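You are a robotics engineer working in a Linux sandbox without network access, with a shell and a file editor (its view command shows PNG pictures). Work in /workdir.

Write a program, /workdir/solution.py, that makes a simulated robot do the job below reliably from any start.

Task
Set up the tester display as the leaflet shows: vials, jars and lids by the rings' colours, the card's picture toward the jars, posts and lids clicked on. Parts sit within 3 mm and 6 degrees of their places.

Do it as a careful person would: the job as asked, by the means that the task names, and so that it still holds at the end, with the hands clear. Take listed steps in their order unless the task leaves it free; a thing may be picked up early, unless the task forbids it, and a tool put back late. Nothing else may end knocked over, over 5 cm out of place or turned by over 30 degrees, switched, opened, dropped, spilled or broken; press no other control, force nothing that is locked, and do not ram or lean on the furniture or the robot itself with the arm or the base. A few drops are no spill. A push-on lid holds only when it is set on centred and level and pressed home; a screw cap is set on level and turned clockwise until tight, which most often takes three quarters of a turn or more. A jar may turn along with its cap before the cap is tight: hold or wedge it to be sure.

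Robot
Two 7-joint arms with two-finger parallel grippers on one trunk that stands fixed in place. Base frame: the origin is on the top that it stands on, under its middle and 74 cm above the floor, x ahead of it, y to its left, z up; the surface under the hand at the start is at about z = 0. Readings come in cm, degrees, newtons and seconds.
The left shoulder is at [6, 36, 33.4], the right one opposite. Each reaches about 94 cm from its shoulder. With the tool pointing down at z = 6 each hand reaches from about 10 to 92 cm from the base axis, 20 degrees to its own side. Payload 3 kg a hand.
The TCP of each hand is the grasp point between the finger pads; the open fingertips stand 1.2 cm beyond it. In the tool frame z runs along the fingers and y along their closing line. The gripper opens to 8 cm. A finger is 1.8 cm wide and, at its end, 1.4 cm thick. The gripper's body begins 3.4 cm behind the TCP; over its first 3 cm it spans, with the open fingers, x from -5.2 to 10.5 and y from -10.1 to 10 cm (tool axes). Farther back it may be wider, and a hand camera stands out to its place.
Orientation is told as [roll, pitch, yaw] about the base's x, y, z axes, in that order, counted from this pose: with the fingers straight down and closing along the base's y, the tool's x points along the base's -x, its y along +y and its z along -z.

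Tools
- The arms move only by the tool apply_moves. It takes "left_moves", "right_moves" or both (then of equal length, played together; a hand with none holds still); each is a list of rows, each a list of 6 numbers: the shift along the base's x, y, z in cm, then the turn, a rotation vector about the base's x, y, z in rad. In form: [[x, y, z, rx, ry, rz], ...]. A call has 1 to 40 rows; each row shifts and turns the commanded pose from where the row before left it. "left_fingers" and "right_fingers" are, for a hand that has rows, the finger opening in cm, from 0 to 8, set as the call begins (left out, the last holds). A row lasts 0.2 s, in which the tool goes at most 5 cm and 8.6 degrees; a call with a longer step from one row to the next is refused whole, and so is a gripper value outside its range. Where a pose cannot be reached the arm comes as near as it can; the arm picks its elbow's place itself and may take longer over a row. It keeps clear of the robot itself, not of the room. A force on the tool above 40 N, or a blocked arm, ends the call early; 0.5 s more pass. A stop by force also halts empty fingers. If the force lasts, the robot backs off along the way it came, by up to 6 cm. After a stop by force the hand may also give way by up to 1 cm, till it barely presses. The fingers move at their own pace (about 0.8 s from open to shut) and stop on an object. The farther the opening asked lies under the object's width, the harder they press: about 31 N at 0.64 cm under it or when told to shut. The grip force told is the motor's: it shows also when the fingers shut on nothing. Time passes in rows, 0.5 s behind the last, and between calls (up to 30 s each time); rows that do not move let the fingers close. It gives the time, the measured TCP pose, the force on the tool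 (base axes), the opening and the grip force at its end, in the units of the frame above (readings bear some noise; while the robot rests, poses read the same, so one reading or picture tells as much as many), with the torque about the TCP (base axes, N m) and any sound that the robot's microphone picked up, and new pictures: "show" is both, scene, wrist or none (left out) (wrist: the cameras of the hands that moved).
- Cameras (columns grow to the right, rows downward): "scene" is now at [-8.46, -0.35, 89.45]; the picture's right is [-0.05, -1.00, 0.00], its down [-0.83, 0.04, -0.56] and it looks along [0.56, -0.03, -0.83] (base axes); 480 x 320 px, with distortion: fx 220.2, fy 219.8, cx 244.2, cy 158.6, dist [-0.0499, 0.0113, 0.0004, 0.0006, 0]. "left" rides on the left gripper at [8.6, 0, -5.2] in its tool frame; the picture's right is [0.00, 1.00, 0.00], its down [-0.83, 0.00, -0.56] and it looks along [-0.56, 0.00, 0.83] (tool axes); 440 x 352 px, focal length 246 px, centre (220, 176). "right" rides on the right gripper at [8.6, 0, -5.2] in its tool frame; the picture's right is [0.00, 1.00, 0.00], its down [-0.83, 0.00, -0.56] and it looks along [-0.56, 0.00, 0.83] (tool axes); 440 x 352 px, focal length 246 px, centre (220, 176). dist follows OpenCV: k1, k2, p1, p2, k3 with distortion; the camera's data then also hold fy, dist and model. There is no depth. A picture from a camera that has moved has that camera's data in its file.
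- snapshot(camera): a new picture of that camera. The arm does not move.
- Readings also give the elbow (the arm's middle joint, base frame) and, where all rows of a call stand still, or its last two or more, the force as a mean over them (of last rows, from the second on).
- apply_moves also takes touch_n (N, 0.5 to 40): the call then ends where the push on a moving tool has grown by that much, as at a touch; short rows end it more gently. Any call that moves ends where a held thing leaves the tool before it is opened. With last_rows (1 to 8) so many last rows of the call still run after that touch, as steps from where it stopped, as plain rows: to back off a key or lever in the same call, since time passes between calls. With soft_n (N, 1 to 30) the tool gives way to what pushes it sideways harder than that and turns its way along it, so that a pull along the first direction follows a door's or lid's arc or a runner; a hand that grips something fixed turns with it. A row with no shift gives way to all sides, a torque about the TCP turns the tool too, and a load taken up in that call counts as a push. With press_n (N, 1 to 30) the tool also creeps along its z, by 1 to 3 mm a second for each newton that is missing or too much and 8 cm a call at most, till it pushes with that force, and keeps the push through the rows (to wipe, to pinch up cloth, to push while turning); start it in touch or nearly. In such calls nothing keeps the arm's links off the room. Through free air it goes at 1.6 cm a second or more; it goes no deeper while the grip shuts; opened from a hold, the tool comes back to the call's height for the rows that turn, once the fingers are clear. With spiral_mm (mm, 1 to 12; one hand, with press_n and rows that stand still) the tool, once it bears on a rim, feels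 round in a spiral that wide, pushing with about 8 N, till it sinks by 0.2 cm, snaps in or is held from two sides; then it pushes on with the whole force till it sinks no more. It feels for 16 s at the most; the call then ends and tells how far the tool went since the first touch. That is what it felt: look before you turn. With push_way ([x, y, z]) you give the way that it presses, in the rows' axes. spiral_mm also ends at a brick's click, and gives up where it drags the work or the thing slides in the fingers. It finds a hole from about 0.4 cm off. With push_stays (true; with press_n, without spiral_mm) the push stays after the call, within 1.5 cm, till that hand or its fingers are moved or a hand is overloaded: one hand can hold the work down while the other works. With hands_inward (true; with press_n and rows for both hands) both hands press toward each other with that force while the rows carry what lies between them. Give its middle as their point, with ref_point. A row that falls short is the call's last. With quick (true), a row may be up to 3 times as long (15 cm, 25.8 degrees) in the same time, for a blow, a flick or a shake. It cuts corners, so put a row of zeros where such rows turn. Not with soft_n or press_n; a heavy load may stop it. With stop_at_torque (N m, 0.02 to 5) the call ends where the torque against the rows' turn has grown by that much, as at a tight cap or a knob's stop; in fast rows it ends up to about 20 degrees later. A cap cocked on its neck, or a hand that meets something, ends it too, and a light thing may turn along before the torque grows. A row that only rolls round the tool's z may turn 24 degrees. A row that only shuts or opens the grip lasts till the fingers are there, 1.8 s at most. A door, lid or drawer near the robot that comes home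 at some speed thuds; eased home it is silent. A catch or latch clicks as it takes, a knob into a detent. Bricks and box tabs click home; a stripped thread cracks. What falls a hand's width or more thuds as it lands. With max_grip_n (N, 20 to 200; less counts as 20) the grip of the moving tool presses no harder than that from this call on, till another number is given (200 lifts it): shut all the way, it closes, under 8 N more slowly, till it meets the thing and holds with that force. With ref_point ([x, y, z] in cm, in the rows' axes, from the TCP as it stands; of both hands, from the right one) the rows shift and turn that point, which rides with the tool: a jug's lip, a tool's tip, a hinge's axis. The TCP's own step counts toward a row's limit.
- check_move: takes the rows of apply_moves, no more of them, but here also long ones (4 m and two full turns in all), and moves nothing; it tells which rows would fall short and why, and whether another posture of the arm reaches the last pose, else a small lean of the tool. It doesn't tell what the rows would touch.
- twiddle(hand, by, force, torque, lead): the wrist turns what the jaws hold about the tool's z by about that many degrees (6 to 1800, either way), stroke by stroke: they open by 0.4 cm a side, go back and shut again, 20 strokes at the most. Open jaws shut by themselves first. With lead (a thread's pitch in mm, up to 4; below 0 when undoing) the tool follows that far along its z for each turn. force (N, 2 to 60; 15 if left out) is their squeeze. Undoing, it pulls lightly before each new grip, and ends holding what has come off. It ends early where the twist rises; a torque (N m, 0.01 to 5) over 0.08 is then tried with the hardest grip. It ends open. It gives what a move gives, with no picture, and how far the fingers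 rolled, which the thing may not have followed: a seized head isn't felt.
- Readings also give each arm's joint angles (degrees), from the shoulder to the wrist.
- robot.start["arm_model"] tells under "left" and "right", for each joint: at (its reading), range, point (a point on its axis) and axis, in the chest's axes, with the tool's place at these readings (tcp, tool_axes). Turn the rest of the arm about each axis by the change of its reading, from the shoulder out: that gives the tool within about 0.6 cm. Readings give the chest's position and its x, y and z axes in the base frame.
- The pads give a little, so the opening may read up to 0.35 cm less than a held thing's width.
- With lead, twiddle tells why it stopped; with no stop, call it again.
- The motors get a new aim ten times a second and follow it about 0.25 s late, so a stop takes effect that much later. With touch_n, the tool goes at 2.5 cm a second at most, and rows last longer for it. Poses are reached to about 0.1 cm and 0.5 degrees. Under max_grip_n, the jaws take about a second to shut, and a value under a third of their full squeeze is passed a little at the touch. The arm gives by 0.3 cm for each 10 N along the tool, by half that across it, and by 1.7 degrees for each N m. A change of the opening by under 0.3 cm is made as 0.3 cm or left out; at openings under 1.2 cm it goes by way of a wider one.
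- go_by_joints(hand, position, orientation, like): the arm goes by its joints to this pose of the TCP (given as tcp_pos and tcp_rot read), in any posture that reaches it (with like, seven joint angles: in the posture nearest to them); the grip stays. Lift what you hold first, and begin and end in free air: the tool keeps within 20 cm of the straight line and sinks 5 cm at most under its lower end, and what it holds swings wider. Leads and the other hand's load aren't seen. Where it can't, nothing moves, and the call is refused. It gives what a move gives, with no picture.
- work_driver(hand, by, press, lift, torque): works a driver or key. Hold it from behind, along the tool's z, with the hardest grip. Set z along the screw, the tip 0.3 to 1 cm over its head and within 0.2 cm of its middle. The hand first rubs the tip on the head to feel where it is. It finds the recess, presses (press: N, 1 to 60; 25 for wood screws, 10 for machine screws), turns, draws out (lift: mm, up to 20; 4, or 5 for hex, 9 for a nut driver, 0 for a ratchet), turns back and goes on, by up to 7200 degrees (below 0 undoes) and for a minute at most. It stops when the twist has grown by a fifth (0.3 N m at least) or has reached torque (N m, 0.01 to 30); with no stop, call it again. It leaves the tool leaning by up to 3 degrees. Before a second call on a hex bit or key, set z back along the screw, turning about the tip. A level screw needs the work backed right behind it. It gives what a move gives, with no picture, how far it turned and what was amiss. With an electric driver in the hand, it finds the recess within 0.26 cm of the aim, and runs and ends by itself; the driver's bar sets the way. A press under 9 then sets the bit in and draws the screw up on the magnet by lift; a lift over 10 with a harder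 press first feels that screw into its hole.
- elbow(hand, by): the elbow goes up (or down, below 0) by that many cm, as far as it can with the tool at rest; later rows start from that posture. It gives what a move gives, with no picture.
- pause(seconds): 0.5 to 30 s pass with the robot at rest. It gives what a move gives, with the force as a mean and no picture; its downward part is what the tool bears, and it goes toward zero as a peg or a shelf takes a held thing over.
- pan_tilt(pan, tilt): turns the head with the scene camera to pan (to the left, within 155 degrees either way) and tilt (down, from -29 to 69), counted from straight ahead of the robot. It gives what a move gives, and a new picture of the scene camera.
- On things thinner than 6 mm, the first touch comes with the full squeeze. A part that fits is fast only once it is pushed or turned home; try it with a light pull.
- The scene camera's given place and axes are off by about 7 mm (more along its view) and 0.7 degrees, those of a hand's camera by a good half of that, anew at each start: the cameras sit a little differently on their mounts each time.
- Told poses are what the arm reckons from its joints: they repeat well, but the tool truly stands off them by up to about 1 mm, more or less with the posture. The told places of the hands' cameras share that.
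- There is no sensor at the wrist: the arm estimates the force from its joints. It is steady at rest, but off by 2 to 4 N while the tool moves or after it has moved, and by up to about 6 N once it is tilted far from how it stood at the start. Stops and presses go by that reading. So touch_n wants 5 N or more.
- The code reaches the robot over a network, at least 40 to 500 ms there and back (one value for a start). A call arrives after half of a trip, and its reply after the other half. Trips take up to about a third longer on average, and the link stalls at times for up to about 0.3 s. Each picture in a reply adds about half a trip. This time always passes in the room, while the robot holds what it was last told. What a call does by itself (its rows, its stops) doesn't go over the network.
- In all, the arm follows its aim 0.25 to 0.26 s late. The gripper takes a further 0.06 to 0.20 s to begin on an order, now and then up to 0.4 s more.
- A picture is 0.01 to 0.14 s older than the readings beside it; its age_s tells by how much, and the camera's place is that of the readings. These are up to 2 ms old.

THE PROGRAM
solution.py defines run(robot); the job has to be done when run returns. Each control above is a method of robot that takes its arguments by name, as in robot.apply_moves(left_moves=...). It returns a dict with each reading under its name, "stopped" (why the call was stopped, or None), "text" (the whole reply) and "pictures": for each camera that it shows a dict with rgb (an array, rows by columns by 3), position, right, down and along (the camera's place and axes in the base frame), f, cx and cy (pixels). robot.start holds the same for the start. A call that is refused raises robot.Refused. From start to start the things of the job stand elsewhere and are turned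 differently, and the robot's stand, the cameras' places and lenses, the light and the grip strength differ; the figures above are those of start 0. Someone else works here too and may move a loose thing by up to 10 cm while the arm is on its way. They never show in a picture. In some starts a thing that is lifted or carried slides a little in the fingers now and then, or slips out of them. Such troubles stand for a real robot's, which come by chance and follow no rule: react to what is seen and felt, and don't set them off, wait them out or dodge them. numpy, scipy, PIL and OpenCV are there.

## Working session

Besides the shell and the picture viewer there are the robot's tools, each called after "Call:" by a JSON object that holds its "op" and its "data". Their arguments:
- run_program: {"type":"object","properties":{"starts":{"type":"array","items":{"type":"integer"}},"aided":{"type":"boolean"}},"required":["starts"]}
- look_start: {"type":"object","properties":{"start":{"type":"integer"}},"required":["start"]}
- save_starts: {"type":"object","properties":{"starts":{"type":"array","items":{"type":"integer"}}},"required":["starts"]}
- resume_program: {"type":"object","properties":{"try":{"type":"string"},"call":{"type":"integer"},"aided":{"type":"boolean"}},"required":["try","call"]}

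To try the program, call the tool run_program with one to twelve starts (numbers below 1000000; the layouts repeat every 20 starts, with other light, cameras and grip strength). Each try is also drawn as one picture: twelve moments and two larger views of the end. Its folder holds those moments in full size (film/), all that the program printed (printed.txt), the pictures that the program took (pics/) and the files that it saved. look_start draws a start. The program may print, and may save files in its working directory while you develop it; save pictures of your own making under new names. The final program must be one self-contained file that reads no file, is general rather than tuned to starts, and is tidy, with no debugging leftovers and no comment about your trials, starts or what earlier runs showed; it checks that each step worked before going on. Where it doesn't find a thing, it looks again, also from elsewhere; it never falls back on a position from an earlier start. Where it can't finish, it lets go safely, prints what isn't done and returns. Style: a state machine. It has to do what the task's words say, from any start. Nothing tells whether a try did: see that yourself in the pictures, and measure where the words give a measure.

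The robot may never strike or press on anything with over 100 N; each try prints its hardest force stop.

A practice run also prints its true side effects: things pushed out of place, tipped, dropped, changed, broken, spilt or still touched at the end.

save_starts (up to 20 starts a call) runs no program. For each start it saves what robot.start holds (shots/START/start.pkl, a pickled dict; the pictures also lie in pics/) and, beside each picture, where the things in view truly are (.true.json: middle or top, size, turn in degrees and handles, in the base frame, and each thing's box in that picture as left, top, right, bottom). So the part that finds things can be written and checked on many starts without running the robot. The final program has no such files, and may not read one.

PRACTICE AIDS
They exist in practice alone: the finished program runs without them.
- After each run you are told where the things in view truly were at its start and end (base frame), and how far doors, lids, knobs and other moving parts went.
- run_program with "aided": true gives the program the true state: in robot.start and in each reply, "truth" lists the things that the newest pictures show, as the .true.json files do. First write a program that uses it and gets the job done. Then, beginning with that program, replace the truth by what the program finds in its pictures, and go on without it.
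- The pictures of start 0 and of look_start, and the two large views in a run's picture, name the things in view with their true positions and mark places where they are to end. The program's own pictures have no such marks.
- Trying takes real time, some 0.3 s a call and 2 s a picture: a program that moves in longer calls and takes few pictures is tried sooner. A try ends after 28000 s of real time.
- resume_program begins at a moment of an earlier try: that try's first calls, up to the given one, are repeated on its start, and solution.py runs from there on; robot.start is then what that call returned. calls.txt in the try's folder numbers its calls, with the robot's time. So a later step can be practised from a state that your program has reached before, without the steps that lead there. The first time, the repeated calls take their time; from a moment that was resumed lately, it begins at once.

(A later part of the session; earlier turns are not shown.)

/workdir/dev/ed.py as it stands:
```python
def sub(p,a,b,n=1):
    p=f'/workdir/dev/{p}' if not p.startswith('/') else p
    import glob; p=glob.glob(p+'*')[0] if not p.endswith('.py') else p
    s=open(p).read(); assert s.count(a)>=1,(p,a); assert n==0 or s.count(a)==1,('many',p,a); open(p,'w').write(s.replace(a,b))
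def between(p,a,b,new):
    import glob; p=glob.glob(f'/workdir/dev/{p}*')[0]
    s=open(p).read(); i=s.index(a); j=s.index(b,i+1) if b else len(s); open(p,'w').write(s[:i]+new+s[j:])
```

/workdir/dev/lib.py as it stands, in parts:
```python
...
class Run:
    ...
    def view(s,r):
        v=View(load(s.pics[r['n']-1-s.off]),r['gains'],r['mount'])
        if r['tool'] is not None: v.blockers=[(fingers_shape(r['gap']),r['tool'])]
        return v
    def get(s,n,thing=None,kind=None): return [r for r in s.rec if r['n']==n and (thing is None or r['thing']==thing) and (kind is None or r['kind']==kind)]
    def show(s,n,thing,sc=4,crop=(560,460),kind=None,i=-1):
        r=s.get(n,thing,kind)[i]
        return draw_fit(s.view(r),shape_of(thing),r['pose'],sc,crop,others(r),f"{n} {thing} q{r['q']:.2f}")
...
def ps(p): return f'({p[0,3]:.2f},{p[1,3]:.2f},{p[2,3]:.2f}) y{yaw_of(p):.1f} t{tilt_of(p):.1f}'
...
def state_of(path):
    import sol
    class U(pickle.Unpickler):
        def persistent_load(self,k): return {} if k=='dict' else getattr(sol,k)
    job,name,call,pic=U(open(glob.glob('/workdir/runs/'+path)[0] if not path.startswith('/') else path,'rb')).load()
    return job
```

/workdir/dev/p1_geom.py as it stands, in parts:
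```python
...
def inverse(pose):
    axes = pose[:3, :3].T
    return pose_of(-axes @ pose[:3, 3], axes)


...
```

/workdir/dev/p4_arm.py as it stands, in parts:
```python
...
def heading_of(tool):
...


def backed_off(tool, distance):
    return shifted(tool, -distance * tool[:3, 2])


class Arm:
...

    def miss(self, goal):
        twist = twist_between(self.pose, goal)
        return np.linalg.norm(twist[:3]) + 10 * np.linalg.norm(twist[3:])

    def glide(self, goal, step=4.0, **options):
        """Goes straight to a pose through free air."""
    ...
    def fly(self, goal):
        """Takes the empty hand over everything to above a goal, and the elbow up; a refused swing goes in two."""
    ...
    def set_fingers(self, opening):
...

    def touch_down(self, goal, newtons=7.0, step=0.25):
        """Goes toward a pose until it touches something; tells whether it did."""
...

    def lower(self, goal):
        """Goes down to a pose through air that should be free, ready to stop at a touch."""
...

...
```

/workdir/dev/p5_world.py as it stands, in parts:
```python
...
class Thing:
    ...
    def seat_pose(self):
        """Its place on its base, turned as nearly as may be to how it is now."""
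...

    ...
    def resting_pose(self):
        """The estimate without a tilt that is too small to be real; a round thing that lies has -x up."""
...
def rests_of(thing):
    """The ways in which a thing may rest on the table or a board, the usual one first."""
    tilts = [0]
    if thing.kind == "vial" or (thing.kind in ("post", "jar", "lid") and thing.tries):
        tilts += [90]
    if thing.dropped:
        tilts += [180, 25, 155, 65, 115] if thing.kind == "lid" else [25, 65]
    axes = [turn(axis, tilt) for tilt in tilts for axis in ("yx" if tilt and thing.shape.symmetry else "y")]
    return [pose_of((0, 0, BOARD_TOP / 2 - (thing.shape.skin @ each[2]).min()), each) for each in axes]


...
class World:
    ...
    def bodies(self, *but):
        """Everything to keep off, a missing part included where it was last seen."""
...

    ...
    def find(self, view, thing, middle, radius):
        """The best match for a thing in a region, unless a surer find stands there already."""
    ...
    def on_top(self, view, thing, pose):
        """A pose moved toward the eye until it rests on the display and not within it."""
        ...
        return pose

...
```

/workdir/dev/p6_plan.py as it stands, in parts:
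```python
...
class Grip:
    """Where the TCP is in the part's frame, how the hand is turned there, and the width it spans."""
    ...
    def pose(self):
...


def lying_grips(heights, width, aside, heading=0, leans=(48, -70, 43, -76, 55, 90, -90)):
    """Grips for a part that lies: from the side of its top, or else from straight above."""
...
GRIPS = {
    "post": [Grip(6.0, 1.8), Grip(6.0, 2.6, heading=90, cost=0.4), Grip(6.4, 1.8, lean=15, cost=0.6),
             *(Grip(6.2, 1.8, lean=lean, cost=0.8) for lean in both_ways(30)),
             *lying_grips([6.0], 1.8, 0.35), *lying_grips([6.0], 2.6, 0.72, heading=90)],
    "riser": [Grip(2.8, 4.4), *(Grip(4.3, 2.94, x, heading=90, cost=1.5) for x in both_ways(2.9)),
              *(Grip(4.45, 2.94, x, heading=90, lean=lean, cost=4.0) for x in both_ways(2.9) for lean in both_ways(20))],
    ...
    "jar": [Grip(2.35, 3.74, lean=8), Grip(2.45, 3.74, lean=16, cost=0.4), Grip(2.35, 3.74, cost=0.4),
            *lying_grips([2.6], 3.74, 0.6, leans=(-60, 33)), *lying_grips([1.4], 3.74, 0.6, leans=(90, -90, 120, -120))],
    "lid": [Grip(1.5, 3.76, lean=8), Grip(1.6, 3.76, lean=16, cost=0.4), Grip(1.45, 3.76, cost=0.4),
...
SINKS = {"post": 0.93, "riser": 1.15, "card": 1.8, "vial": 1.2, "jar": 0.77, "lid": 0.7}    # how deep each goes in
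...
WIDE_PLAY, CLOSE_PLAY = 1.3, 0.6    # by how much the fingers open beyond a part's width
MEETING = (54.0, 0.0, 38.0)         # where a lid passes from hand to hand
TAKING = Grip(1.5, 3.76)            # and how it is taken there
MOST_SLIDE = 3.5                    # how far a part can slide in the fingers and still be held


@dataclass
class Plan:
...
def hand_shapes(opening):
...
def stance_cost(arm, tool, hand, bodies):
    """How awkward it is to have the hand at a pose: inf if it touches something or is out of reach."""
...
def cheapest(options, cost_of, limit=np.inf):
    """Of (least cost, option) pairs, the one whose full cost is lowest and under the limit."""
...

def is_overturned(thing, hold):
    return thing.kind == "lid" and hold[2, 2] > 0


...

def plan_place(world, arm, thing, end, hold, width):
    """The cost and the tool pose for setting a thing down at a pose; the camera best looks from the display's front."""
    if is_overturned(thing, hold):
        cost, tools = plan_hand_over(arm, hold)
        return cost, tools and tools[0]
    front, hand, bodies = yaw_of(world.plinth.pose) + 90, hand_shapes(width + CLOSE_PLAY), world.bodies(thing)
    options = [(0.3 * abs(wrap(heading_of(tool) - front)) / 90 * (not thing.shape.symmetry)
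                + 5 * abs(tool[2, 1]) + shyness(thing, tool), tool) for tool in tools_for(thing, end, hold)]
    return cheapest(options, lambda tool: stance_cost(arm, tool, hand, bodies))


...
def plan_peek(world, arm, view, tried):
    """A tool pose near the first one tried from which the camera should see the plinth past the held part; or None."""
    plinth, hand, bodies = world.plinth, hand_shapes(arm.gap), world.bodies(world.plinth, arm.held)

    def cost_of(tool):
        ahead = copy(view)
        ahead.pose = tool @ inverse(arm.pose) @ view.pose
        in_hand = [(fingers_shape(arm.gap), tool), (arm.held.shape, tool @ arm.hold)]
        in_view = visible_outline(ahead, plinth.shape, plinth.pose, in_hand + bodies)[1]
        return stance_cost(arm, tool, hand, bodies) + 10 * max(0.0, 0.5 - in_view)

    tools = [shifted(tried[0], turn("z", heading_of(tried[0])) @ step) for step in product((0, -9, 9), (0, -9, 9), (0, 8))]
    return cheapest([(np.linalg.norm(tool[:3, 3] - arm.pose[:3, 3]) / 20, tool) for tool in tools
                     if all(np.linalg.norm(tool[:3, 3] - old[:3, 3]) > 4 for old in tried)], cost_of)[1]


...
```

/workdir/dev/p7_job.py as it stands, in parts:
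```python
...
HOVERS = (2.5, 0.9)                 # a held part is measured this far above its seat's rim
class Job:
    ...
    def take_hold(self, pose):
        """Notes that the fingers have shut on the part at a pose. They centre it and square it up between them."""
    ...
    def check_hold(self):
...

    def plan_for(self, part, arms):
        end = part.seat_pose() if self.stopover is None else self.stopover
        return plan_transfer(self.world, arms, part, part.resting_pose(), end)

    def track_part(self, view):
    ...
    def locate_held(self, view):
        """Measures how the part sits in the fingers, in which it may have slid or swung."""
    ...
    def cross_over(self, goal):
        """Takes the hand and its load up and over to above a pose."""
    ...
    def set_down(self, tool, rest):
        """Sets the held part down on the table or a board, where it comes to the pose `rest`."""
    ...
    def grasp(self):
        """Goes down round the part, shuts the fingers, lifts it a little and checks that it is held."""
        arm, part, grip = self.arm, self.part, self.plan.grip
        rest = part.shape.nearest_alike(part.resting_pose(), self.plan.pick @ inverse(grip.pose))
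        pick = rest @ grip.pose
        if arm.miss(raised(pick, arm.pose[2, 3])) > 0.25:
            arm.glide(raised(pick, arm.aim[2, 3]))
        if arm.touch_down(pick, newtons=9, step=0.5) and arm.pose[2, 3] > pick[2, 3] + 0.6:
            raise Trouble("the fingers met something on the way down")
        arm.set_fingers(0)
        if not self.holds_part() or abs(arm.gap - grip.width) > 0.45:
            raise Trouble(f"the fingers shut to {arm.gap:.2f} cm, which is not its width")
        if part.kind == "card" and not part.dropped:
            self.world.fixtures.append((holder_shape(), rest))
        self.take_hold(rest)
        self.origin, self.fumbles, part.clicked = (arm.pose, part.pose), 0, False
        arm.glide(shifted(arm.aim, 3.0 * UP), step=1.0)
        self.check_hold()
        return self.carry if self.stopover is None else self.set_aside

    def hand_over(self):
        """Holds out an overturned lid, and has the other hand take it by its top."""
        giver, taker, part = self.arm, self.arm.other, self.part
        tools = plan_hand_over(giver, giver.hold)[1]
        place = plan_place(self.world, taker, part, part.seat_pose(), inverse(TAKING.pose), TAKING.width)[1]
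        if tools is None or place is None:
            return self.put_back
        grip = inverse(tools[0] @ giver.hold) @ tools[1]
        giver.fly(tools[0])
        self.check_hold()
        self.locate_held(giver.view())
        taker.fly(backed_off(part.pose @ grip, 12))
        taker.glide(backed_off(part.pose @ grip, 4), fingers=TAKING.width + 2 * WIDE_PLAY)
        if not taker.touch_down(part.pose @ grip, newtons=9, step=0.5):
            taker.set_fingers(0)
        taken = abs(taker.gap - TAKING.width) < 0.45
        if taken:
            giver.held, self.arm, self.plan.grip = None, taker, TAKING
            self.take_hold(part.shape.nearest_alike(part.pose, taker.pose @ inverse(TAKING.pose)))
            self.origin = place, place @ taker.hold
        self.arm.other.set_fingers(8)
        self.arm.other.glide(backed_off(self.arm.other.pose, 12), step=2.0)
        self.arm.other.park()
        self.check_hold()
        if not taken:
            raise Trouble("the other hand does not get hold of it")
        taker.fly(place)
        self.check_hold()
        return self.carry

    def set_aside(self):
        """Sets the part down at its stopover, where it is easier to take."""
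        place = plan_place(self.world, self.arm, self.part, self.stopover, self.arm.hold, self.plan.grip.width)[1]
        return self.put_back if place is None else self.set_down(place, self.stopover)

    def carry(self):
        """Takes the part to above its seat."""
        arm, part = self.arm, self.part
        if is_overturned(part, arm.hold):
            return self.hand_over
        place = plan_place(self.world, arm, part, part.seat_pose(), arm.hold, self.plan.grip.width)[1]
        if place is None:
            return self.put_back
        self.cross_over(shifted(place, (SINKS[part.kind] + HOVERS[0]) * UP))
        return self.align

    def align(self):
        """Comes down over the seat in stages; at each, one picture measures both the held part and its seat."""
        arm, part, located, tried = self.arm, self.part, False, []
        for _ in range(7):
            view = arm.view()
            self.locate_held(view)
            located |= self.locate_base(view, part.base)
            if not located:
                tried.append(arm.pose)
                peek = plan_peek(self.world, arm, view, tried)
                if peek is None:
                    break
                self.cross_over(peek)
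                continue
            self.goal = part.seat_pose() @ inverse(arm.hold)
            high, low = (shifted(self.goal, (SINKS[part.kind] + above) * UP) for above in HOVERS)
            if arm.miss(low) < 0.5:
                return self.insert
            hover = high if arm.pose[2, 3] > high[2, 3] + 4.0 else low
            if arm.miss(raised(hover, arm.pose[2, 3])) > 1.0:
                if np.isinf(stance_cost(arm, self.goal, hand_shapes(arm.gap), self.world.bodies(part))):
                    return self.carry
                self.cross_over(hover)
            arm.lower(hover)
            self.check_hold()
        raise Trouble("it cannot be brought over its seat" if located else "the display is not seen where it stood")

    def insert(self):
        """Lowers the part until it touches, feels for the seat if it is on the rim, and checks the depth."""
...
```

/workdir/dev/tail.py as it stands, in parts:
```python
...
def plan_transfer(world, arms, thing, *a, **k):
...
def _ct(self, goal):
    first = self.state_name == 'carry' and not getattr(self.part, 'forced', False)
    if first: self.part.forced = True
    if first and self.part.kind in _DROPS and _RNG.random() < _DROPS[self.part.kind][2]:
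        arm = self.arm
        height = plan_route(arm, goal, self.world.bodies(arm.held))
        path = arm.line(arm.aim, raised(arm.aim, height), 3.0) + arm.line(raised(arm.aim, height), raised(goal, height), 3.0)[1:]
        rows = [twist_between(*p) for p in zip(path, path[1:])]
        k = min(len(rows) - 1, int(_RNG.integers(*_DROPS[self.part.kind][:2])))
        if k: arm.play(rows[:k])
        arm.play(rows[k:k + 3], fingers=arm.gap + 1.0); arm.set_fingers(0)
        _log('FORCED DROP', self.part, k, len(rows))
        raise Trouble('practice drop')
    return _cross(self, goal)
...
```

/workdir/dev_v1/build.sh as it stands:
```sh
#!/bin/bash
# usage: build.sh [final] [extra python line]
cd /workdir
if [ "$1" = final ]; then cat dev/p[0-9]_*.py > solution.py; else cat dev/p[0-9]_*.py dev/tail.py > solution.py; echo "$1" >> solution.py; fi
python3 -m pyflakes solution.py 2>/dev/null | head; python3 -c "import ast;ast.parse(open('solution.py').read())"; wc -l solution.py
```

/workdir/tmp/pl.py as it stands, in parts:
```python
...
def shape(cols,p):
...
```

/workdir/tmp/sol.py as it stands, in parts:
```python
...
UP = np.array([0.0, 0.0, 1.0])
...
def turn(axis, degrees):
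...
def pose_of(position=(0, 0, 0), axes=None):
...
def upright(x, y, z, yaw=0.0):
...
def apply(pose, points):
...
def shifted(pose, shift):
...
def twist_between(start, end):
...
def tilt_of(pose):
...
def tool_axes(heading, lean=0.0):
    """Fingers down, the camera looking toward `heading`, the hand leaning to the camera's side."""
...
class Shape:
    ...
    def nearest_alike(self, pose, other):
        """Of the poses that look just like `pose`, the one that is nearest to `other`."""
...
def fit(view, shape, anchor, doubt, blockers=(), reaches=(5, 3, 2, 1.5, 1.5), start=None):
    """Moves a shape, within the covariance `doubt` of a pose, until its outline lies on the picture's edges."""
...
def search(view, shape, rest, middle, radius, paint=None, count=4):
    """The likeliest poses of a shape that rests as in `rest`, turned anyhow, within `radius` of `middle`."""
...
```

```bash
cd /workdir/runs/038_start54; grep -n "TROUBLE" log.txt; grep -n "display is not seen" log.txt | head -1 | cut -d: -f1 | xargs -I{} awk 'NR>{}-40 && NR<{}+30' log.txt | cut -c1-220
```

```text
153:[ 75   154s r 225] !! TROUBLE carry post practice drop
222:[108   290s r 476] !! TROUBLE carry post practice drop
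255:[119   339s r 599] !! TROUBLE approach post no grip is free and in reach
321:[153   416s r 719] !! TROUBLE approach post the right hand does not reach its goal
417:[208   559s r 999] !! TROUBLE carry riser practice drop
472:[239   643s r1211] !! TROUBLE insert riser it stands on the rim of its seat
578:[296   754s r1449] !! TROUBLE carry purple vial practice drop
750:[377   884s r1661] !! TROUBLE carry teal vial practice drop
813:[404   935s r1805] !! TROUBLE align teal vial the display is not seen where it stood
856:[418   971s r1909] !! TROUBLE align teal vial the display is not seen where it stood
919:[447  1052s r2096] !! TROUBLE align teal vial the display is not seen where it stood
959:[463  1093s r2179] !! TROUBLE align teal vial the display is not seen where it stood
1046:[505  1221s r2377] !! TROUBLE carry purple jar practice drop
1135:[549  1310s r2519] !! TROUBLE carry orange jar practice drop
1216:[589  1390s r2632] !! TROUBLE carry pink jar practice drop
1298:[631  1471s r2738] !! TROUBLE carry teal jar practice drop
1433:[698  1618s r2936] !! TROUBLE carry teal lid practice drop
1466:[715  1652s r2974] !! TROUBLE grasp teal lid the fingers met something on the way down
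1560:[765  1769s r3130] !! TROUBLE carry pink lid practice drop
1651:[813  1868s r3266] !! TROUBLE carry purple lid practice drop
[389   910s r1715] == grasp teal vial 
[390   912s r1717]     apply r 6 {'touch_n': 9} [45.59, -38.47, 2.12] [0.0, 43.7, -3.3] F [-2.2, 2.0, 5.2] g 3.54 J [-4, 34, 0, 122, 0, 68, 0] ez 55.01  
[391   914s r1718]     apply r 1 {'right_fingers': 0.0} [45.63, -38.47, 2.12] [0.0, 43.6, -3.3] F [-0.4, 1.0, 4.3] g 2.07 J [-4, 34, 0, 122, 0, 68, 0] ez 55.01  
[392   915s r1720]     apply r 4  [45.52, -38.48, 5.01] [0.0, 43.6, -3.3] F [-0.2, 1.4, -1.1] g 2.07 J [-4, 30, 0, 123, 0, 70, 0] ez 56.71  
[392   915s r1720] == carry teal vial 
[393   917s r1723]     apply r 6  [45.53, -38.47, 20.1] [0.0, 43.6, -3.3] F [0.4, 2.3, -1.8] g 2.07 J [-3, 12, 0, 123, 0, 88, 0] ez 62.62  
[394   925s r1733]     apply r 34  [50.64, -5.49, 20.07] [0.1, -47.9, 176.2] F [0.1, 2.0, -1.4] g 2.07 J [16, 34, 12, 92, 17, 97, -152] ez 55.2  
[394   925s r1733] == align teal vial 
[395   925s r1734]     pic 87 right
[395   925s r1738]   held teal vial q0.66 v0.80 meas [-0.02  0.15 -0.07 -0.29  1.55  0.33] sd [0.12 0.07 0.1  0.81 0.96 0.77] used [-0.02  0.05 -0.05  0.    1.12 -0.01]
[395   925s r1739]   match 87 plinth q1.00 v0.05 (52.00,-2.78,-0.01) y82.1 t0.0 d [ 0.14 -0.   -0.02]
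[395   925s r1739]   match 87 riser q0.00 v0.00 (50.50,-2.59,1.47) y82.6 t0.0 d [0. 0. 0.]
[396   930s r1745]     apply r 3  [49.93, -14.56, 20.1] [0.2, -47.8, 176.2] F [-0.2, 2.8, -1.1] g 2.07 J [10, 27, 10, 103, 13, 95, -160] ez 58.0  
[397   930s r1746]     pic 88 right
[397   930s r1754]   held teal vial q0.69 v0.78 meas [ 0.03  0.03 -0.09 -0.21  0.69  0.24] sd [0.11 0.07 0.09 0.81 0.9  0.77] used [ 0.    0.   -0.04 -0.03  0.29  0.03]
[397   930s r1755]   match 88 plinth q1.00 v0.06 (52.05,-2.80,-0.00) y82.2 t0.0 d [ 0.19 -0.02 -0.01]
[397   930s r1755]   match 88 riser q0.00 v0.00 (50.50,-2.59,1.47) y82.6 t0.0 d [0. 0. 0.]
[398   934s r1761]     apply r 3  [49.91, -14.52, 28.18] [0.3, -47.8, 176.1] F [-0.2, 1.7, -1.2] g 2.07 J [9, 21, 11, 99, 14, 104, -158] ez 60.0  
[399   935s r1763]     apply r 3  [58.91, -15.08, 28.14] [0.2, -47.8, 176.2] F [-1.3, 1.9, -1.4] g 2.07 J [10, 38, 9, 72, 12, 115, -157] ez 53.18  
[400   935s r1764]     pic 89 right
[400   935s r1766]   held teal vial q0.65 v0.78 meas [-0.01  0.06  0.02 -0.13 -0.06  0.16] sd [0.12 0.07 0.09 0.81 0.92 0.77] used [-0.    0.01  0.   -0.01 -0.01  0.01]
[400   935s r1766]   match 89 plinth q1.00 v0.07 (52.04,-2.82,-0.00) y82.2 t0.0 d [ 0.18 -0.04 -0.  ]
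[400   935s r1766]   match 89 riser q0.00 v0.00 (50.50,-2.59,1.47) y82.6 t0.0 d [0. 0. 0.]
[401   935s r1770]     pic 90 right
[401   935s r1774]   held teal vial q0.66 v0.78 meas [-0.01  0.06  0.01 -0.09  0.27  0.11] sd [0.12 0.07 0.09 0.81 0.92 0.77] used [-0.    0.01  0.   -0.    0.06  0.  ]
[401   935s r1774]   match 90 plinth q1.00 v0.07 (52.05,-2.83,-0.00) y82.2 t0.0 d [ 0.19 -0.05 -0.01]
[401   935s r1774]   match 90 riser q0.00 v0.00 (50.50,-2.59,1.47) y82.6 t0.0 d [0. 0. 0.]
[402   935s r1779]     pic 91 right
[402   935s r1785]   held teal vial q0.64 v0.78 meas [-0.01  0.05  0.01 -0.1  -0.03  0.11] sd [0.12 0.07 0.09 0.81 0.92 0.77] used [-0.    0.01  0.   -0.01 -0.    0.01]
[402   935s r1785]   match 91 plinth q1.00 v0.07 (52.05,-2.83,-0.00) y82.2 t0.0 d [ 0.19 -0.05 -0.01]
[402   935s r1785]   match 91 riser q0.00 v0.00 (50.50,-2.59,1.47) y82.6 t0.0 d [0. 0. 0.]
[403   935s r1790]     pic 92 right
[403   935s r1797]   held teal vial q0.66 v0.78 meas [-0.01  0.04  0.   -0.06  0.08  0.07] sd [0.12 0.07 0.09 0.81 0.91 0.77] used [-0.    0.01  0.   -0.    0.01  0.  ]
[403   935s r1797]   match 92 plinth q1.00 v0.07 (52.05,-2.83,-0.00) y82.2 t0.0 d [ 0.19 -0.06 -0.01]
[403   935s r1797]   match 92 riser q0.00 v0.00 (50.50,-2.59,1.47) y82.6 t0.0 d [0. 0. 0.]
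[404   935s r1801]     pic 93 right
[404   935s r1804]   held teal vial q0.66 v0.78 meas [-0.    0.04  0.   -0.04  0.08  0.05] sd [0.12 0.07 0.09 0.81 0.93 0.77] used [-0.    0.    0.   -0.    0.01  0.  ]
[404   935s r1804]   match 93 plinth q1.00 v0.07 (52.04,-2.83,-0.00) y82.2 t0.0 d [ 0.18 -0.05 -0.01]
[404   935s r1804]   match 93 riser q0.00 v0.00 (50.50,-2.59,1.47) y82.6 t0.0 d [0. 0. 0.]
[404   935s r1805] !! TROUBLE align teal vial the display is not seen where it stood
[404   935s r1805] == recover teal vial h19.90 off [ 8.14 -9.67]
[405   950s r1809]     apply r 1  [58.88, -15.09, 28.14] [0.2, -47.8, 176.2] F [-1.3, 2.1, -1.1] g 2.07 J [10, 38, 9, 72, 12, 115, -157] ez 53.3  
[405   950s r1809] == draw_back teal vial 
[406   950s r1809]     pic 94 right
[406   950s r1817]   held teal vial q0.65 v0.78 meas [ 0.02  0.02 -0.02 -0.    0.31  0.  ] sd [0.12 0.07 0.09 0.81 0.92 0.77] used [ 0.    0.   -0.    0.    0.04 -0.  ]
[406   950s r1818]   match 94 plinth q1.00 v0.07 (52.04,-2.83,-0.00) y82.2 t0.0 d [ 0.18 -0.05 -0.01]
[406   950s r1818]   match 94 riser q0.00 v0.00 (50.50,-2.59,1.47) y82.6 t0.0 d [0. 0. 0.]
[406   950s r1818] == carry teal vial 
[407   954s r1823]     apply r 5  [50.72, -5.36, 28.19] [0.1, -49.2, 176.3] F [-1.9, 1.6, -0.8] g 2.07 J [15, 30, 13, 87, 18, 107, -149] ez 56.81  
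[407   954s r1823] == align teal vial 
[408   954s r1824]     pic 95 right
[408   954s r1829]   held teal vial q0.63 v0.79 meas [ 0.03  0.02  0.01  0.04 -0.07 -0.05] sd [0.12 0.07 0.09 0.81 0.94 0.77] used [ 0.    0.    0.    0.   -0.01 -0.  ]
[408   954s r1829]   match 95 plinth q0.00 v0.00 (51.86,-2.78,0.00) y82.2 t0.0 d [ 0.  0. -0.]
[408   954s r1829]   match 95 riser q0.00 v0.00 (50.50,-2.59,1.47) y82.6 t0.0 d [0. 0. 0.]
[409   958s r1834]     apply r 5  [59.0, -14.91, 28.24] [0.1, -49.3, 176.3] F [-1.7, 1.9, -1.3] g 2.07 J [10, 40, 8, 70, 13, 117, -157] ez 52.51  
[410   958s r1836]     pic 96 right
[410   958s r1846]   held teal vial q0.65 v0.78 meas [ 0.03 -0.02 -0.03  0.04  0.45 -0.05] sd [0.12 0.07 0.09 0.81 0.9  0.77] used [ 0.   -0.   -0.    0.    0.04 -0.  ]
[410   958s r1846]   match 96 plinth q1.00 v0.02 (52.06,-2.78,-0.01) y82.2 t0.0 d [ 0.2   0.   -0.01]
[410   958s r1846]   match 96 riser q0.00 v0.00 (50.50,-2.59,1.47) y82.6 t0.0 d [0. 0. 0.]
[411   963s r1854]     apply r 4  [50.01, -14.3, 28.32] [0.1, -49.2, 176.3] F [-0.3, 2.6, -0.8] g 2.07 J [10, 22, 10, 98, 15, 106, -158] ez 59.59  
[412   963s r1854]     pic 97 right
[412   963s r1862]   held teal vial q0.70 v0.78 meas [-0.01  0.01 -0.02 -0.03 -0.87  0.04] sd [0.11 0.07 0.09 0.81 0.9  0.77] used [-0.    0.   -0.   -0.   -0.08  0.  ]
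[412   963s r1862]   match 97 plinth q0.00 v0.00 (51.86,-2.78,0.00) y82.2 t0.0 d [ 0.  0. -0.]
[412   963s r1862]   match 97 riser q0.00 v0.00 (50.50,-2.59,1.47) y82.6 t0.0 d [0. 0. 0.]
[413   967s r1868]     apply r 3  [49.97, -14.3, 36.23] [0.1, -49.2, 176.2] F [-1.5, 1.8, -0.8] g 2.07 J [9, 19, 11, 91, 16, 116, -155] ez 60.71  
[414   967s r1869]     pic 98 right
[414   967s r1872]   held teal vial q0.64 v0.77 meas [-0.05  0.01  0.01  0.03 -0.92 -0.03] sd [0.12 0.07 0.09 0.81 0.93 0.78] used [-0.    0.    0.    0.   -0.07 -0.  ]
[414   967s r1872]   match 98 plinth q0.00 v0.00 (51.86,-2.78,0.00) y82.2 t0.0 d [ 0.  0. -0.]
[414   967s r1872]   match 98 riser q0.00 v0.00 (50.50,-2.59,1.47) y82.6 t0.0 d [0. 0. 0.]
```

```bash
cd /workdir/dev; cat > /workdir/tmp/v53.py <<'E'
import sys; sys.path.insert(0,'/workdir/dev')
from lib import *
R=Run('038_start53')
ims=[R.show(n,'teal jar',5,(330,300),i=0) for n in (114,115,116,117,118,120,121,122,123)]
cv2.imwrite('/workdir/tmp/m53.png',np.vstack([np.hstack(ims[i:i+3]) for i in (0,3,6)]))
R=Run('038_start54')
ims=[cv2.imread(R.pics[n-1]) for n in (87,88,89,95)]
cv2.imwrite('/workdir/tmp/m54.png',np.vstack([np.hstack(ims[i:i+2]) for i in (0,2)]))
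E
python3 /workdir/tmp/v53.py
```

```text
(no output)
```

View /workdir/tmp/m53.png

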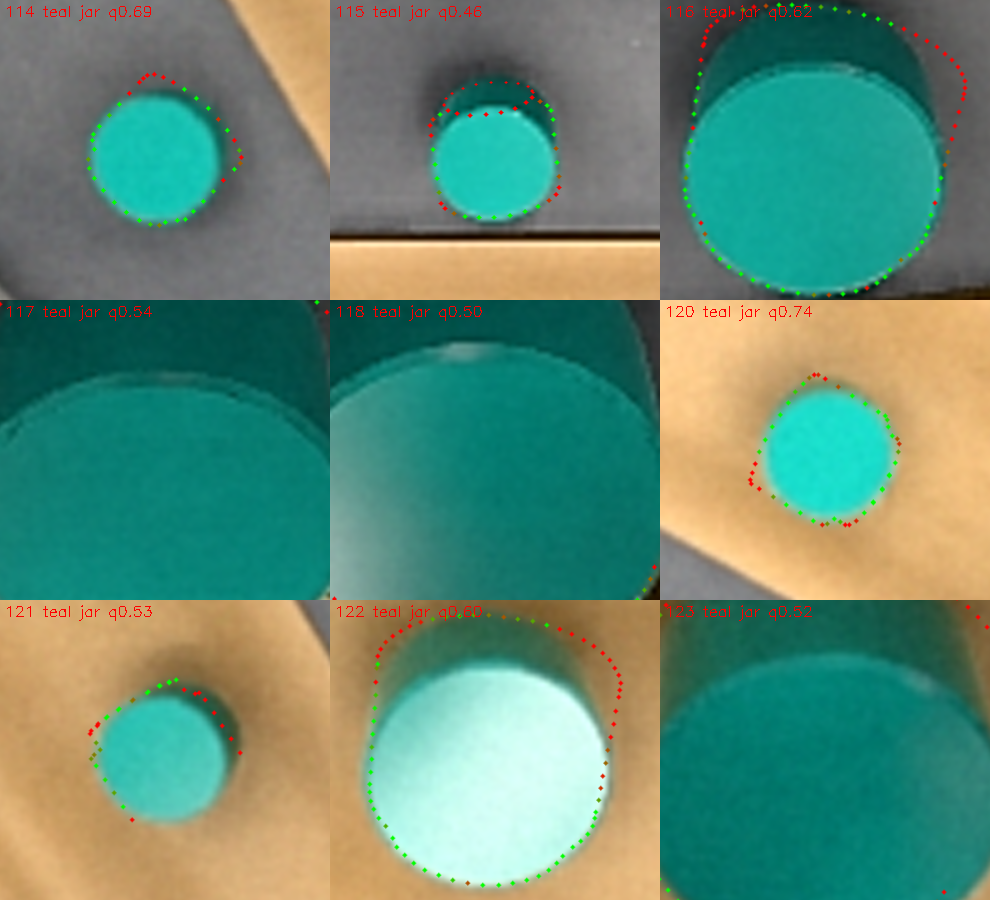

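View /workdir/tmp/m54.png

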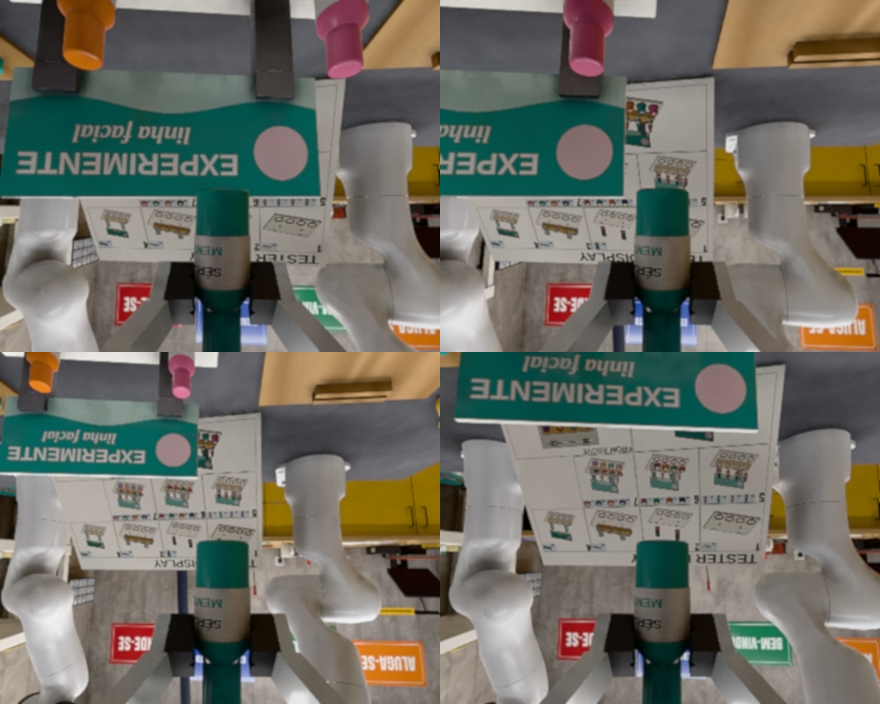

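```bash
cd /workdir/dev; cp -r /workdir/dev /workdir/tmp/dev_bak_038; grep -n "  plan .* lid" ../runs/03[5-7]*/log.txt | grep -v None | cut -c1-190 | awk -F'plan' '{print $2}' | sort | uniq | head -40; python3 - <<'E'
from lib import *
for g in GRIPS['lid']+GRIPS['jar']: print(g.z,g.lean, inverse(g.pose)[2,2])
E
cat ed.py; grep -n "def tool_axes" -A6 p1_geom.py; grep -n "def raised" -A4 p1_geom.py;  grep -n "def twist_between" -A6 p1_geom.py
```

```text
 orange lid (43.97,25.89,0.67) y-2.0 t0.1 ('left', (1.5, 3.76, 0.0, 0.0, 8, 0.0, 0.0), -152, -92, np.float64(2.11)) 1.6s
 orange lid (43.97,25.89,0.67) y-2.0 t0.1 ('left', (1.5, 3.76, 0.0, 0.0, 8, 0.0, 0.0), -152, -92, np.float64(2.11)) 1.7s
 orange lid (43.97,25.89,0.67) y-2.0 t0.1 ('left', (1.5, 3.76, 0.0, 0.0, 8, 0.0, 0.0), -152, -92, np.float64(2.11)) 1.8s
 orange lid (43.98,25.90,0.66) y-2.1 t0.2 ('left', (1.5, 3.76, 0.0, 0.0, 8, 0.0, 0.0), -152, -92, np.float64(2.11)) 0.9s
 pink lid (37.89,27.68,0.58) y-20.1 t1.5 ('right', (1.5, 3.76, 0.0, 0.0, 8, 0.0, 0.0), -155, -155, np.float64(2.26)) 1.7s
 pink lid (37.89,27.68,0.58) y-20.1 t1.5 ('right', (1.5, 3.76, 0.0, 0.0, 8, 0.0, 0.0), -155, -155, np.float64(2.26)) 1.8s
 pink lid (37.90,27.69,0.59) y-20.1 t1.1 ('right', (1.5, 3.76, 0.0, 0.0, 8, 0.0, 0.0), -125, -155, np.float64(2.18)) 1.7s
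 pink lid (37.90,27.69,0.59) y-20.1 t1.1 ('right', (1.5, 3.76, 0.0, 0.0, 8, 0.0, 0.0), -125, -155, np.float64(2.18)) 1.8s
 pink lid (37.98,27.69,0.67) y-20.0 t1.0 ('right', (1.5, 3.76, 0.0, 0.0, 8, 0.0, 0.0), -125, -155, np.float64(2.18)) 0.8s
 purple lid (44.47,10.56,1.91) y-80.0 t88.0 ('left', (0.1, 3.76, 0.0, 0.0, -135, 0.5, 1.0), -117, -90, np.float64(2.22)) 0.1s
 purple lid (44.47,10.56,1.91) y-80.0 t88.0 ('left', (0.1, 3.76, 0.0, 0.0, -135, 0.5, 1.0), -147, -90, np.float64(2.87)) 0.1s
 purple lid (44.47,10.56,1.91) y-80.0 t88.0 ('left', (0.1, 3.76, 0.0, 0.0, -135, 0.5, 1.0), -147, -90, np.float64(6.02)) 0.1s
 purple lid (44.47,10.56,1.91) y-80.0 t88.0 ('left', (0.1, 3.76, 0.0, 0.0, -135, 0.5, 1.0), -27, -90, np.float64(4.8)) 0.1s
 purple lid (44.47,10.56,1.91) y-80.0 t88.0 ('left', (0.1, 3.76, 0.0, 0.0, -135, 0.5, 1.0), -27, -90, np.float64(5.02)) 0.1s
 purple lid (44.47,10.56,1.91) y-80.0 t88.0 ('left', (0.1, 3.76, 0.0, 0.0, -135, 0.5, 1.0), -27, -90, np.float64(5.77)) 0.2s
 purple lid (44.47,10.56,1.91) y-80.0 t88.0 ('left', (0.1, 3.76, 0.0, 0.0, -135, 0.5, 1.0), -27, -90, np.float64(5.86)) 0.2s
 purple lid (44.47,10.56,1.91) y-80.0 t88.0 ('left', (0.1, 3.76, 0.0, 0.0, -135, 0.5, 1.0), -57, -90, np.float64(2.27)) 0.1s
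 purple lid (44.47,10.56,1.91) y-80.0 t88.0 ('left', (0.1, 3.76, 0.0, 0.0, -135, 0.5, 1.0), -57, -90, np.float64(5.95)) 0.2s
 purple lid (44.47,10.56,1.91) y-80.0 t88.0 ('left', (0.1, 3.76, 0.0, 0.0, -135, 0.5, 1.0), -87, -90, np.float64(2.21)) 0.1s
 purple lid (44.47,10.56,1.91) y-80.0 t88.0 ('left', (0.1, 3.76, 0.0, 0.0, -135, 0.5, 1.0), 123, -90, np.float64(2.73)) 0.1s
 purple lid (44.47,10.56,1.91) y-80.0 t88.0 ('left', (0.1, 3.76, 0.0, 0.0, -135, 0.5, 1.0), 123, -90, np.float64(2.95)) 0.1s
 purple lid (44.47,10.56,1.91) y-80.0 t88.0 ('left', (0.1, 3.76, 0.0, 0.0, -135, 0.5, 1.0), 3, -90, np.float64(2.34)) 0.1s
 purple lid (44.47,10.56,1.91) y-80.0 t88.0 ('left', (0.1, 3.76, 0.0, 0.0, -135, 0.5, 1.0), 3, -90, np.float64(2.95)) 0.1s
 purple lid (44.47,10.56,1.91) y-80.0 t88.0 ('left', (0.1, 3.76, 0.0, 0.0, -135, 0.5, 1.0), 3, -90, np.float64(3.15)) 0.1s
 purple lid (44.47,10.56,1.91) y-80.0 t88.0 ('left', (0.1, 3.76, 0.0, 0.0, -135, 0.5, 1.0), 3, -90, np.float64(4.8)) 0.1s
 purple lid (44.47,10.56,1.91) y-80.0 t88.0 ('left', (0.1, 3.76, 0.0, 0.0, -135, 0.5, 1.0), 3, -90, np.float64(4.9)) 0.1s
 purple lid (44.47,10.56,1.91) y-80.0 t88.0 ('left', (0.1, 3.76, 0.0, 0.0, -135, 0.5, 1.0), 3, -90, np.float64(5.84)) 0.1s
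 purple lid (44.47,10.56,1.91) y-80.0 t88.0 ('left', (0.1, 3.76, 0.0, 0.0, -135, 0.5, 1.0), 3, -90, np.float64(5.99)) 0.1s
 purple lid (44.47,10.56,1.91) y-80.0 t88.0 ('left', (0.1, 3.76, 0.0, 0.0, -135, 0.5, 1.0), 33, -90, np.float64(2.34)) 0.1s
 purple lid (44.47,10.56,1.91) y-80.0 t88.0 ('left', (0.1, 3.76, 0.0, 0.0, -135, 0.5, 1.0), 33, -90, np.float64(2.39)) 0.1s
 purple lid (44.47,10.56,1.91) y-80.0 t88.0 ('left', (0.1, 3.76, 0.0, 0.0, -135, 0.5, 1.0), 33, -90, np.float64(2.43)) 0.1s
 purple lid (44.47,10.56,1.91) y-80.0 t88.0 ('left', (0.1, 3.76, 0.0, 0.0, -135, 0.5, 1.0), 33, -90, np.float64(2.44)) 0.1s
 purple lid (44.47,10.56,1.91) y-80.0 t88.0 ('left', (0.1, 3.76, 0.0, 0.0, -135, 0.5, 1.0), 33, -90, np.float64(2.47)) 0.1s
 purple lid (44.47,10.56,1.91) y-80.0 t88.0 ('left', (0.1, 3.76, 0.0, 0.0, -135, 0.5, 1.0), 33, -90, np.float64(3.33)) 0.1s
 purple lid (44.47,10.56,1.91) y-80.0 t88.0 ('left', (0.1, 3.76, 0.0, 0.0, -135, 0.5, 1.0), 33, -90, np.float64(3.53)) 0.1s
 purple lid (44.47,10.56,1.91) y-80.0 t88.0 ('left', (0.1, 3.76, 0.0, 0.0, -135, 0.5, 1.0), 63, -90, np.float64(2.49)) 0.1s
 purple lid (44.47,10.56,1.91) y-80.0 t88.0 ('left', (0.1, 3.76, 0.0, 0.0, -135, 0.5, 1.0), 63, -90, np.float64(2.5)) 0.1s
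 purple lid (44.47,10.56,1.91) y-80.0 t88.0 ('left', (0.1, 3.76, 0.0, 0.0, -135, 0.5, 1.0), 63, -90, np.float64(2.52)) 0.1s
 purple lid (44.47,10.56,1.91) y-80.0 t88.0 ('left', (0.1, 3.76, 0.0, 0.0, -135, 0.5, 1.0), 63, -90, np.float64(2.57)) 0.1s
 purple lid (44.47,10.56,1.91) y-80.0 t88.0 ('left', (0.1, 3.76, 0.0, 0.0, -135, 0.5, 1.0), 63, -90, np.float64(2.62)) 0.1s
1.5 8 -0.9902680687415703
1.6 16 -0.961261695938319
1.45 0.0 -1.0
-0.2 188 0.9902680687415703
-0.3 196 0.961261695938319
-0.15 180 1.0
0.1 -150 0.8660254037844387
0.1 150 0.8660254037844387
0.1 -135 0.7071067811865475
0.1 135 0.7071067811865475
1.7 33 -0.838670567945424
1.7 -55 -0.573576436351046
0.9 90 -2.220446049250313e-16
0.9 -90 -2.220446049250313e-16
2.35 8 -0.9902680687415703
2.45 16 -0.961261695938319
2.35 0.0 -1.0
2.6 -60 -0.5000000000000002
2.6 33 -0.838670567945424
1.4 90 -2.220446049250313e-16
1.4 -90 -2.220446049250313e-16
1.4 120 0.4999999999999998
1.4 -120 0.4999999999999998
def sub(p,a,b,n=1):
    p=f'/workdir/dev/{p}' if not p.startswith('/') else p
    import glob; p=glob.glob(p+'*')[0] if not p.endswith('.py') else p
    s=open(p).read(); assert s.count(a)>=1,(p,a); assert n==0 or s.count(a)==1,('many',p,a); open(p,'w').write(s.replace(a,b))
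def between(p,a,b,new):
    import glob; p=glob.glob(f'/workdir/dev/{p}*')[0]
    s=open(p).read(); i=s.index(a); j=s.index(b,i+1) if b else len(s); open(p,'w').write(s[:i]+new+s[j:])
88:def tool_axes(heading, lean=0.0):
89-    """Fingers down, the camera looking toward `heading`, the hand leaning to the camera's side."""
90-    return turn("z", heading) @ turn("y", -lean) @ TOOL_DOWN
91-
92-
93-# ----------------------------------------------------------------------------------- solids
94-
51:def raised(pose, height):
52-    return shifted(pose, (height - pose[2, 3]) * UP)
53-
54-
55-def nudged(pose, twist):
60:def twist_between(start, end):
61-    spin = Rotation.from_matrix(end[:3, :3] @ start[:3, :3].T).as_rotvec()
62-    return np.concatenate([end[:3, 3] - start[:3, 3], spin])
63-
64-
65-def covariance_of(spreads, axes=np.eye(3)):
66-    """The covariance of a twist from its spreads: three shifts and three turns (degrees) along `axes`."""
```

```bash
cd /workdir/dev; python3 - <<'E'
from ed import *
sub('p6','''            *lying_grips([2.6], 3.74, 0.6, leans=(-60, 33)), *lying_grips([1.4], 3.74, 0.6, leans=(90, -90, 120, -120))],''',
'''            Grip(0.4, 3.74, lean=188), Grip(0.3, 3.74, lean=196, cost=0.4), Grip(0.4, 3.74, lean=180, cost=0.4),
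            *lying_grips([2.6], 3.74, 0.6, leans=(-60, 33)), *lying_grips([1.4], 3.74, 0.6, leans=(90, -90, 120, -120))],''')
sub('p6','''MEETING = (54.0, 0.0, 38.0)         # where a lid passes from hand to hand
TAKING = Grip(1.5, 3.76)            # and how it is taken there
MOST_SLIDE = 3.5                    # how far a part can slide in the fingers and still be held
''','''MOST_SLIDE = 3.5                    # how far a part can slide in the fingers and still be held
MEETING = (54.0, 0.0, 38.0)         # where an overturned part passes from hand to hand
TAKINGS = {"jar": Grip(2.35, 3.74), "lid": Grip(1.5, 3.76)}     # and how it is taken there
''')
between('p6','def is_overturned','def plan_place','''def needs_hand_over(thing, end, hold):
    """Whether a thing that is to stand upright is held by its underside."""
    return thing.kind in TAKINGS and min(hold[2, 2], end[2, 2]) > 0.6


def plan_hand_over(giver, hold, taking):
    """The cost, and the tool poses at which one hand holds out a part and the other takes it by its top."""
    part, hand = pose_of(MEETING, turn("x", 90 * np.sign(giver.shoulder[1]))), hand_shapes(taking.width + WIDE_PLAY)
    options = [(0, (part @ upright(0, 0, 0, spin) @ inverse(hold), part @ upright(0, 0, 0, spin + across) @ taking.pose))
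               for spin in range(45, 360, 90) for across in (90, -90)]
    return cheapest(options, lambda tools: stance_cost(giver, tools[0], hand, [])
                    + stance_cost(giver.other, tools[1], hand, [(shape, tools[0]) for shape, _ in hand]))


''')
sub('p6','''    if is_overturned(thing, hold):
        cost, tools = plan_hand_over(arm, hold)''','''    if needs_hand_over(thing, end, hold):
        cost, tools = plan_hand_over(arm, hold, TAKINGS[thing.kind])''')
sub('p6','''    tools = [shifted(tried[0], turn("z", heading_of(tried[0])) @ step) for step in product((0, -9, 9), (0, -9, 9), (0, 8))]
    return cheapest([(np.linalg.norm(tool[:3, 3] - arm.pose[:3, 3]) / 20, tool) for tool in tools
                     if all(np.linalg.norm(tool[:3, 3] - old[:3, 3]) > 4 for old in tried)], cost_of)[1]
''','''    heading = heading_of(tried[0])
    tools = [pose_of(tried[0][:3, 3] + turn("z", heading) @ step, axes)
             for step in product((0, -9, 9), (0, -9, 9), (0, 8)) for axes in (tried[0][:3, :3], tool_axes(heading))]
    return cheapest([(arm.miss(tool) / 20, tool) for tool in tools if all(apart(tool, old) > 4 for old in tried)], cost_of)[1]
''')
sub('p4','''    def miss(self, goal):
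        twist = twist_between(self.pose, goal)
        return np.linalg.norm(twist[:3]) + 10 * np.linalg.norm(twist[3:])
''','''    def miss(self, goal):
        return apart(self.pose, goal)
''')
sub('p4','''def backed_off(tool, distance):''','''def apart(tool, other):
    """How far two tool poses lie apart, a turn counting as it does 10 cm off its axis."""
    twist = twist_between(tool, other)
    return np.linalg.norm(twist[:3]) + 10 * np.linalg.norm(twist[3:])


def backed_off(tool, distance):''')
sub('p7','''    def plan_for(self, part, arms):
        end = part.seat_pose() if self.stopover is None else self.stopover
        return plan_transfer(self.world, arms, part, part.resting_pose(), end)
''','''    def end_of(self, part):
        return part.seat_pose() if self.stopover is None else self.stopover

    def plan_for(self, part, arms):
        return plan_transfer(self.world, arms, part, part.resting_pose(), self.end_of(part))
''')
sub('p7','''        return self.carry if self.stopover is None else self.set_aside

''','''        return self.carry

''')
between('p7','    def hand_over','        self.arm.other.set_fingers(8)','''    def hand_over(self):
        """Holds out an overturned jar or lid, and has the other hand take it by its top."""
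        giver, taker, part, taking = self.arm, self.arm.other, self.part, TAKINGS[self.part.kind]
        tools = plan_hand_over(giver, giver.hold, taking)[1]
        place = plan_place(self.world, taker, part, self.end_of(part), inverse(taking.pose), taking.width)[1]
        if tools is None or place is None:
            return self.put_back
        grip = inverse(tools[0] @ giver.hold) @ tools[1]
        giver.fly(tools[0])
        self.check_hold()
        self.locate_held(giver.view())
        taker.fly(backed_off(part.pose @ grip, 12))
        taker.glide(backed_off(part.pose @ grip, 4), fingers=taking.width + 2 * WIDE_PLAY)
        if not taker.touch_down(part.pose @ grip, newtons=9, step=0.5):
            taker.set_fingers(0)
        taken = abs(taker.gap - taking.width) < 0.45
        if taken:
            giver.held, self.arm, self.plan.grip = None, taker, taking
            self.take_hold(part.shape.nearest_alike(part.pose, taker.pose @ inverse(taking.pose)))
            self.origin = place, place @ taker.hold
''')
between('p7','    def set_aside','    def align','''    def carry(self):
        """Takes the part to above its seat, or sets it down at its stopover."""
        arm, part, end = self.arm, self.part, self.end_of(self.part)
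        if needs_hand_over(part, end, arm.hold):
            return self.hand_over
        place = plan_place(self.world, arm, part, end, arm.hold, self.plan.grip.width)[1]
        if place is None:
            return self.put_back
        if self.stopover is not None:
            return self.set_down(place, end)
        self.cross_over(shifted(place, (SINKS[part.kind] + HOVERS[0]) * UP))
        return self.align

''')
sub('p7','''                self.cross_over(peek)
                continue''','''                self.cross_over(peek)
                arm.lower(peek)
                continue''')
sub('p5','''        tilts += [180, 25, 155, 65, 115] if thing.kind == "lid" else [25, 65]''',
'''        tilts += {"lid": [180, 25, 155, 65, 115], "jar": [180, 25, 155, 65]}.get(thing.kind, [25, 65])''')
sub('tail.py',"first = self.state_name == 'carry' and not","first = self.state_name == 'carry' and self.stopover is None and not")
E
./build.sh "_STOP = lambda job, name: job.setbacks > 14"; awk 'length>130' p[0-9]_*.py; cat > /workdir/tmp/t53.py <<'E'
import sys; sys.path.insert(0,'/workdir/dev')
from lib import *
import os
print([f for f in sorted(os.listdir('/workdir/runs/038_start53')) if f.startswith('state_05')])
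R=Run('038_start53')
job=state_of('038_start53/state_0533.pkl')
w=job.world; t=job.part; print(t,t.dropped,t.tries)
for n in (114,115,116,120,121,122):
    r=R.get(n,'teal jar')[0]; v=R.view(r); t.pose=r['pose']
    t0=time.time(); m=w.find(v,t,apply(r['pose'],t.shape.middle),12.0); print(n,ps(m.pose),round(m.quality,2),round(time.time()-t0,1))
    for rest in rests_of(t):
        ms=[fit(v,t.shape,w.on_top(v,t,p),t.looseness,w.bodies(t),reaches=(7,4,3,2,1.5)) for p in search(v,t.shape,rest,apply(r['pose'],t.shape.middle),12.0,t.colour)]
        if ms: b=max(ms,key=lambda m:m.score); print('    ',round(tilt_of(rest)),ps(b.pose),round(b.score,2))
E
python3 /workdir/tmp/t53.py
```

```text
2257 solution.py
['state_0517.pkl', 'state_0530.pkl', 'state_0533.pkl', 'state_0542.pkl', 'state_0566.pkl', 'state_0571.pkl', 'state_0573.pkl', 'state_0576.pkl', 'state_0599.pkl']
teal jar True 2
114 (54.58,-16.07,3.00) y179.2 t178.8 0.87 0.3
     0 (55.84,-6.04,1.49) y-6.0 t4.9 0.22
     90 (55.74,-17.04,2.19) y-44.9 t96.5 0.71
     180 (54.58,-16.07,3.00) y179.2 t178.8 0.87
     25 (55.28,-5.47,2.84) y-65.1 t30.8 0.74
     155 (54.60,-16.66,3.60) y-91.3 t154.3 0.79
     65 (55.75,-7.23,3.22) y96.4 t72.8 0.63
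115 (54.99,-14.69,1.82) y88.3 t91.2 0.81 0.3
     0 (55.57,-4.16,2.24) y1.0 t5.6 0.51
     90 (54.99,-14.69,1.82) y88.3 t91.2 0.81
     180 (54.65,-15.99,3.03) y-179.7 t178.9 1.0
     25 (55.15,-4.62,2.51) y31.9 t21.7 0.61
     155 (54.46,-16.67,2.88) y-104.8 t156.0 0.86
     65 (54.45,-14.89,1.71) y-84.2 t66.7 0.75
116 (54.52,-16.14,2.85) y179.3 t176.9 0.96 0.6
     0 (57.47,-16.65,-0.28) y-0.3 t6.2 0.08
     90 (55.13,-14.41,2.26) y69.6 t91.3 0.63
     180 (54.52,-16.14,2.85) y179.3 t176.9 0.96
     25 (54.64,-15.98,-0.01) y-119.3 t17.8 0.05
     155 (54.49,-16.56,2.64) y-90.3 t165.0 0.94
     65 (55.20,-14.38,2.24) y-107.0 t78.9 0.46
120 (47.08,-25.26,3.31) y179.9 t178.5 0.84 0.3
     0 (47.01,-25.18,0.61) y-0.0 t0.4 0.03
     90 (48.44,-24.94,2.07) y0.6 t97.2 0.76
     180 (47.08,-25.26,3.31) y179.9 t178.5 0.84
     25 (46.92,-24.59,-0.05) y-131.3 t12.6 0.05
     155 (47.05,-25.08,2.58) y1.1 t166.5 1.0
     65 (46.16,-26.12,1.47) y53.2 t69.8 0.5
121 (47.03,-25.57,3.11) y176.7 t178.6 0.92 0.3
     0 (47.12,-25.60,0.46) y-4.5 t6.2 0.06
     90 (45.74,-25.15,2.09) y-23.8 t88.0 0.64
     180 (47.03,-25.57,3.11) y176.7 t178.6 0.92
     25 (47.05,-25.28,0.19) y-70.7 t24.5 0.17
     155 (47.11,-26.21,2.59) y-89.0 t159.3 0.87
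     65 (46.42,-24.82,1.80) y-57.1 t66.0 0.49
122 (47.13,-25.44,3.32) y179.2 t179.1 0.78 1.4
     0 (47.16,-25.43,0.57) y-1.0 t8.5 0.38
     90 (46.55,-24.05,2.43) y117.8 t96.2 0.57
     180 (47.13,-25.44,3.32) y179.2 t179.1 0.78
     25 (47.18,-25.14,0.39) y-71.8 t24.0 0.51
     155 (47.06,-25.43,3.30) y-165.6 t170.2 0.67
     65 (46.63,-23.54,2.72) y-91.2 t82.6 0.35
```

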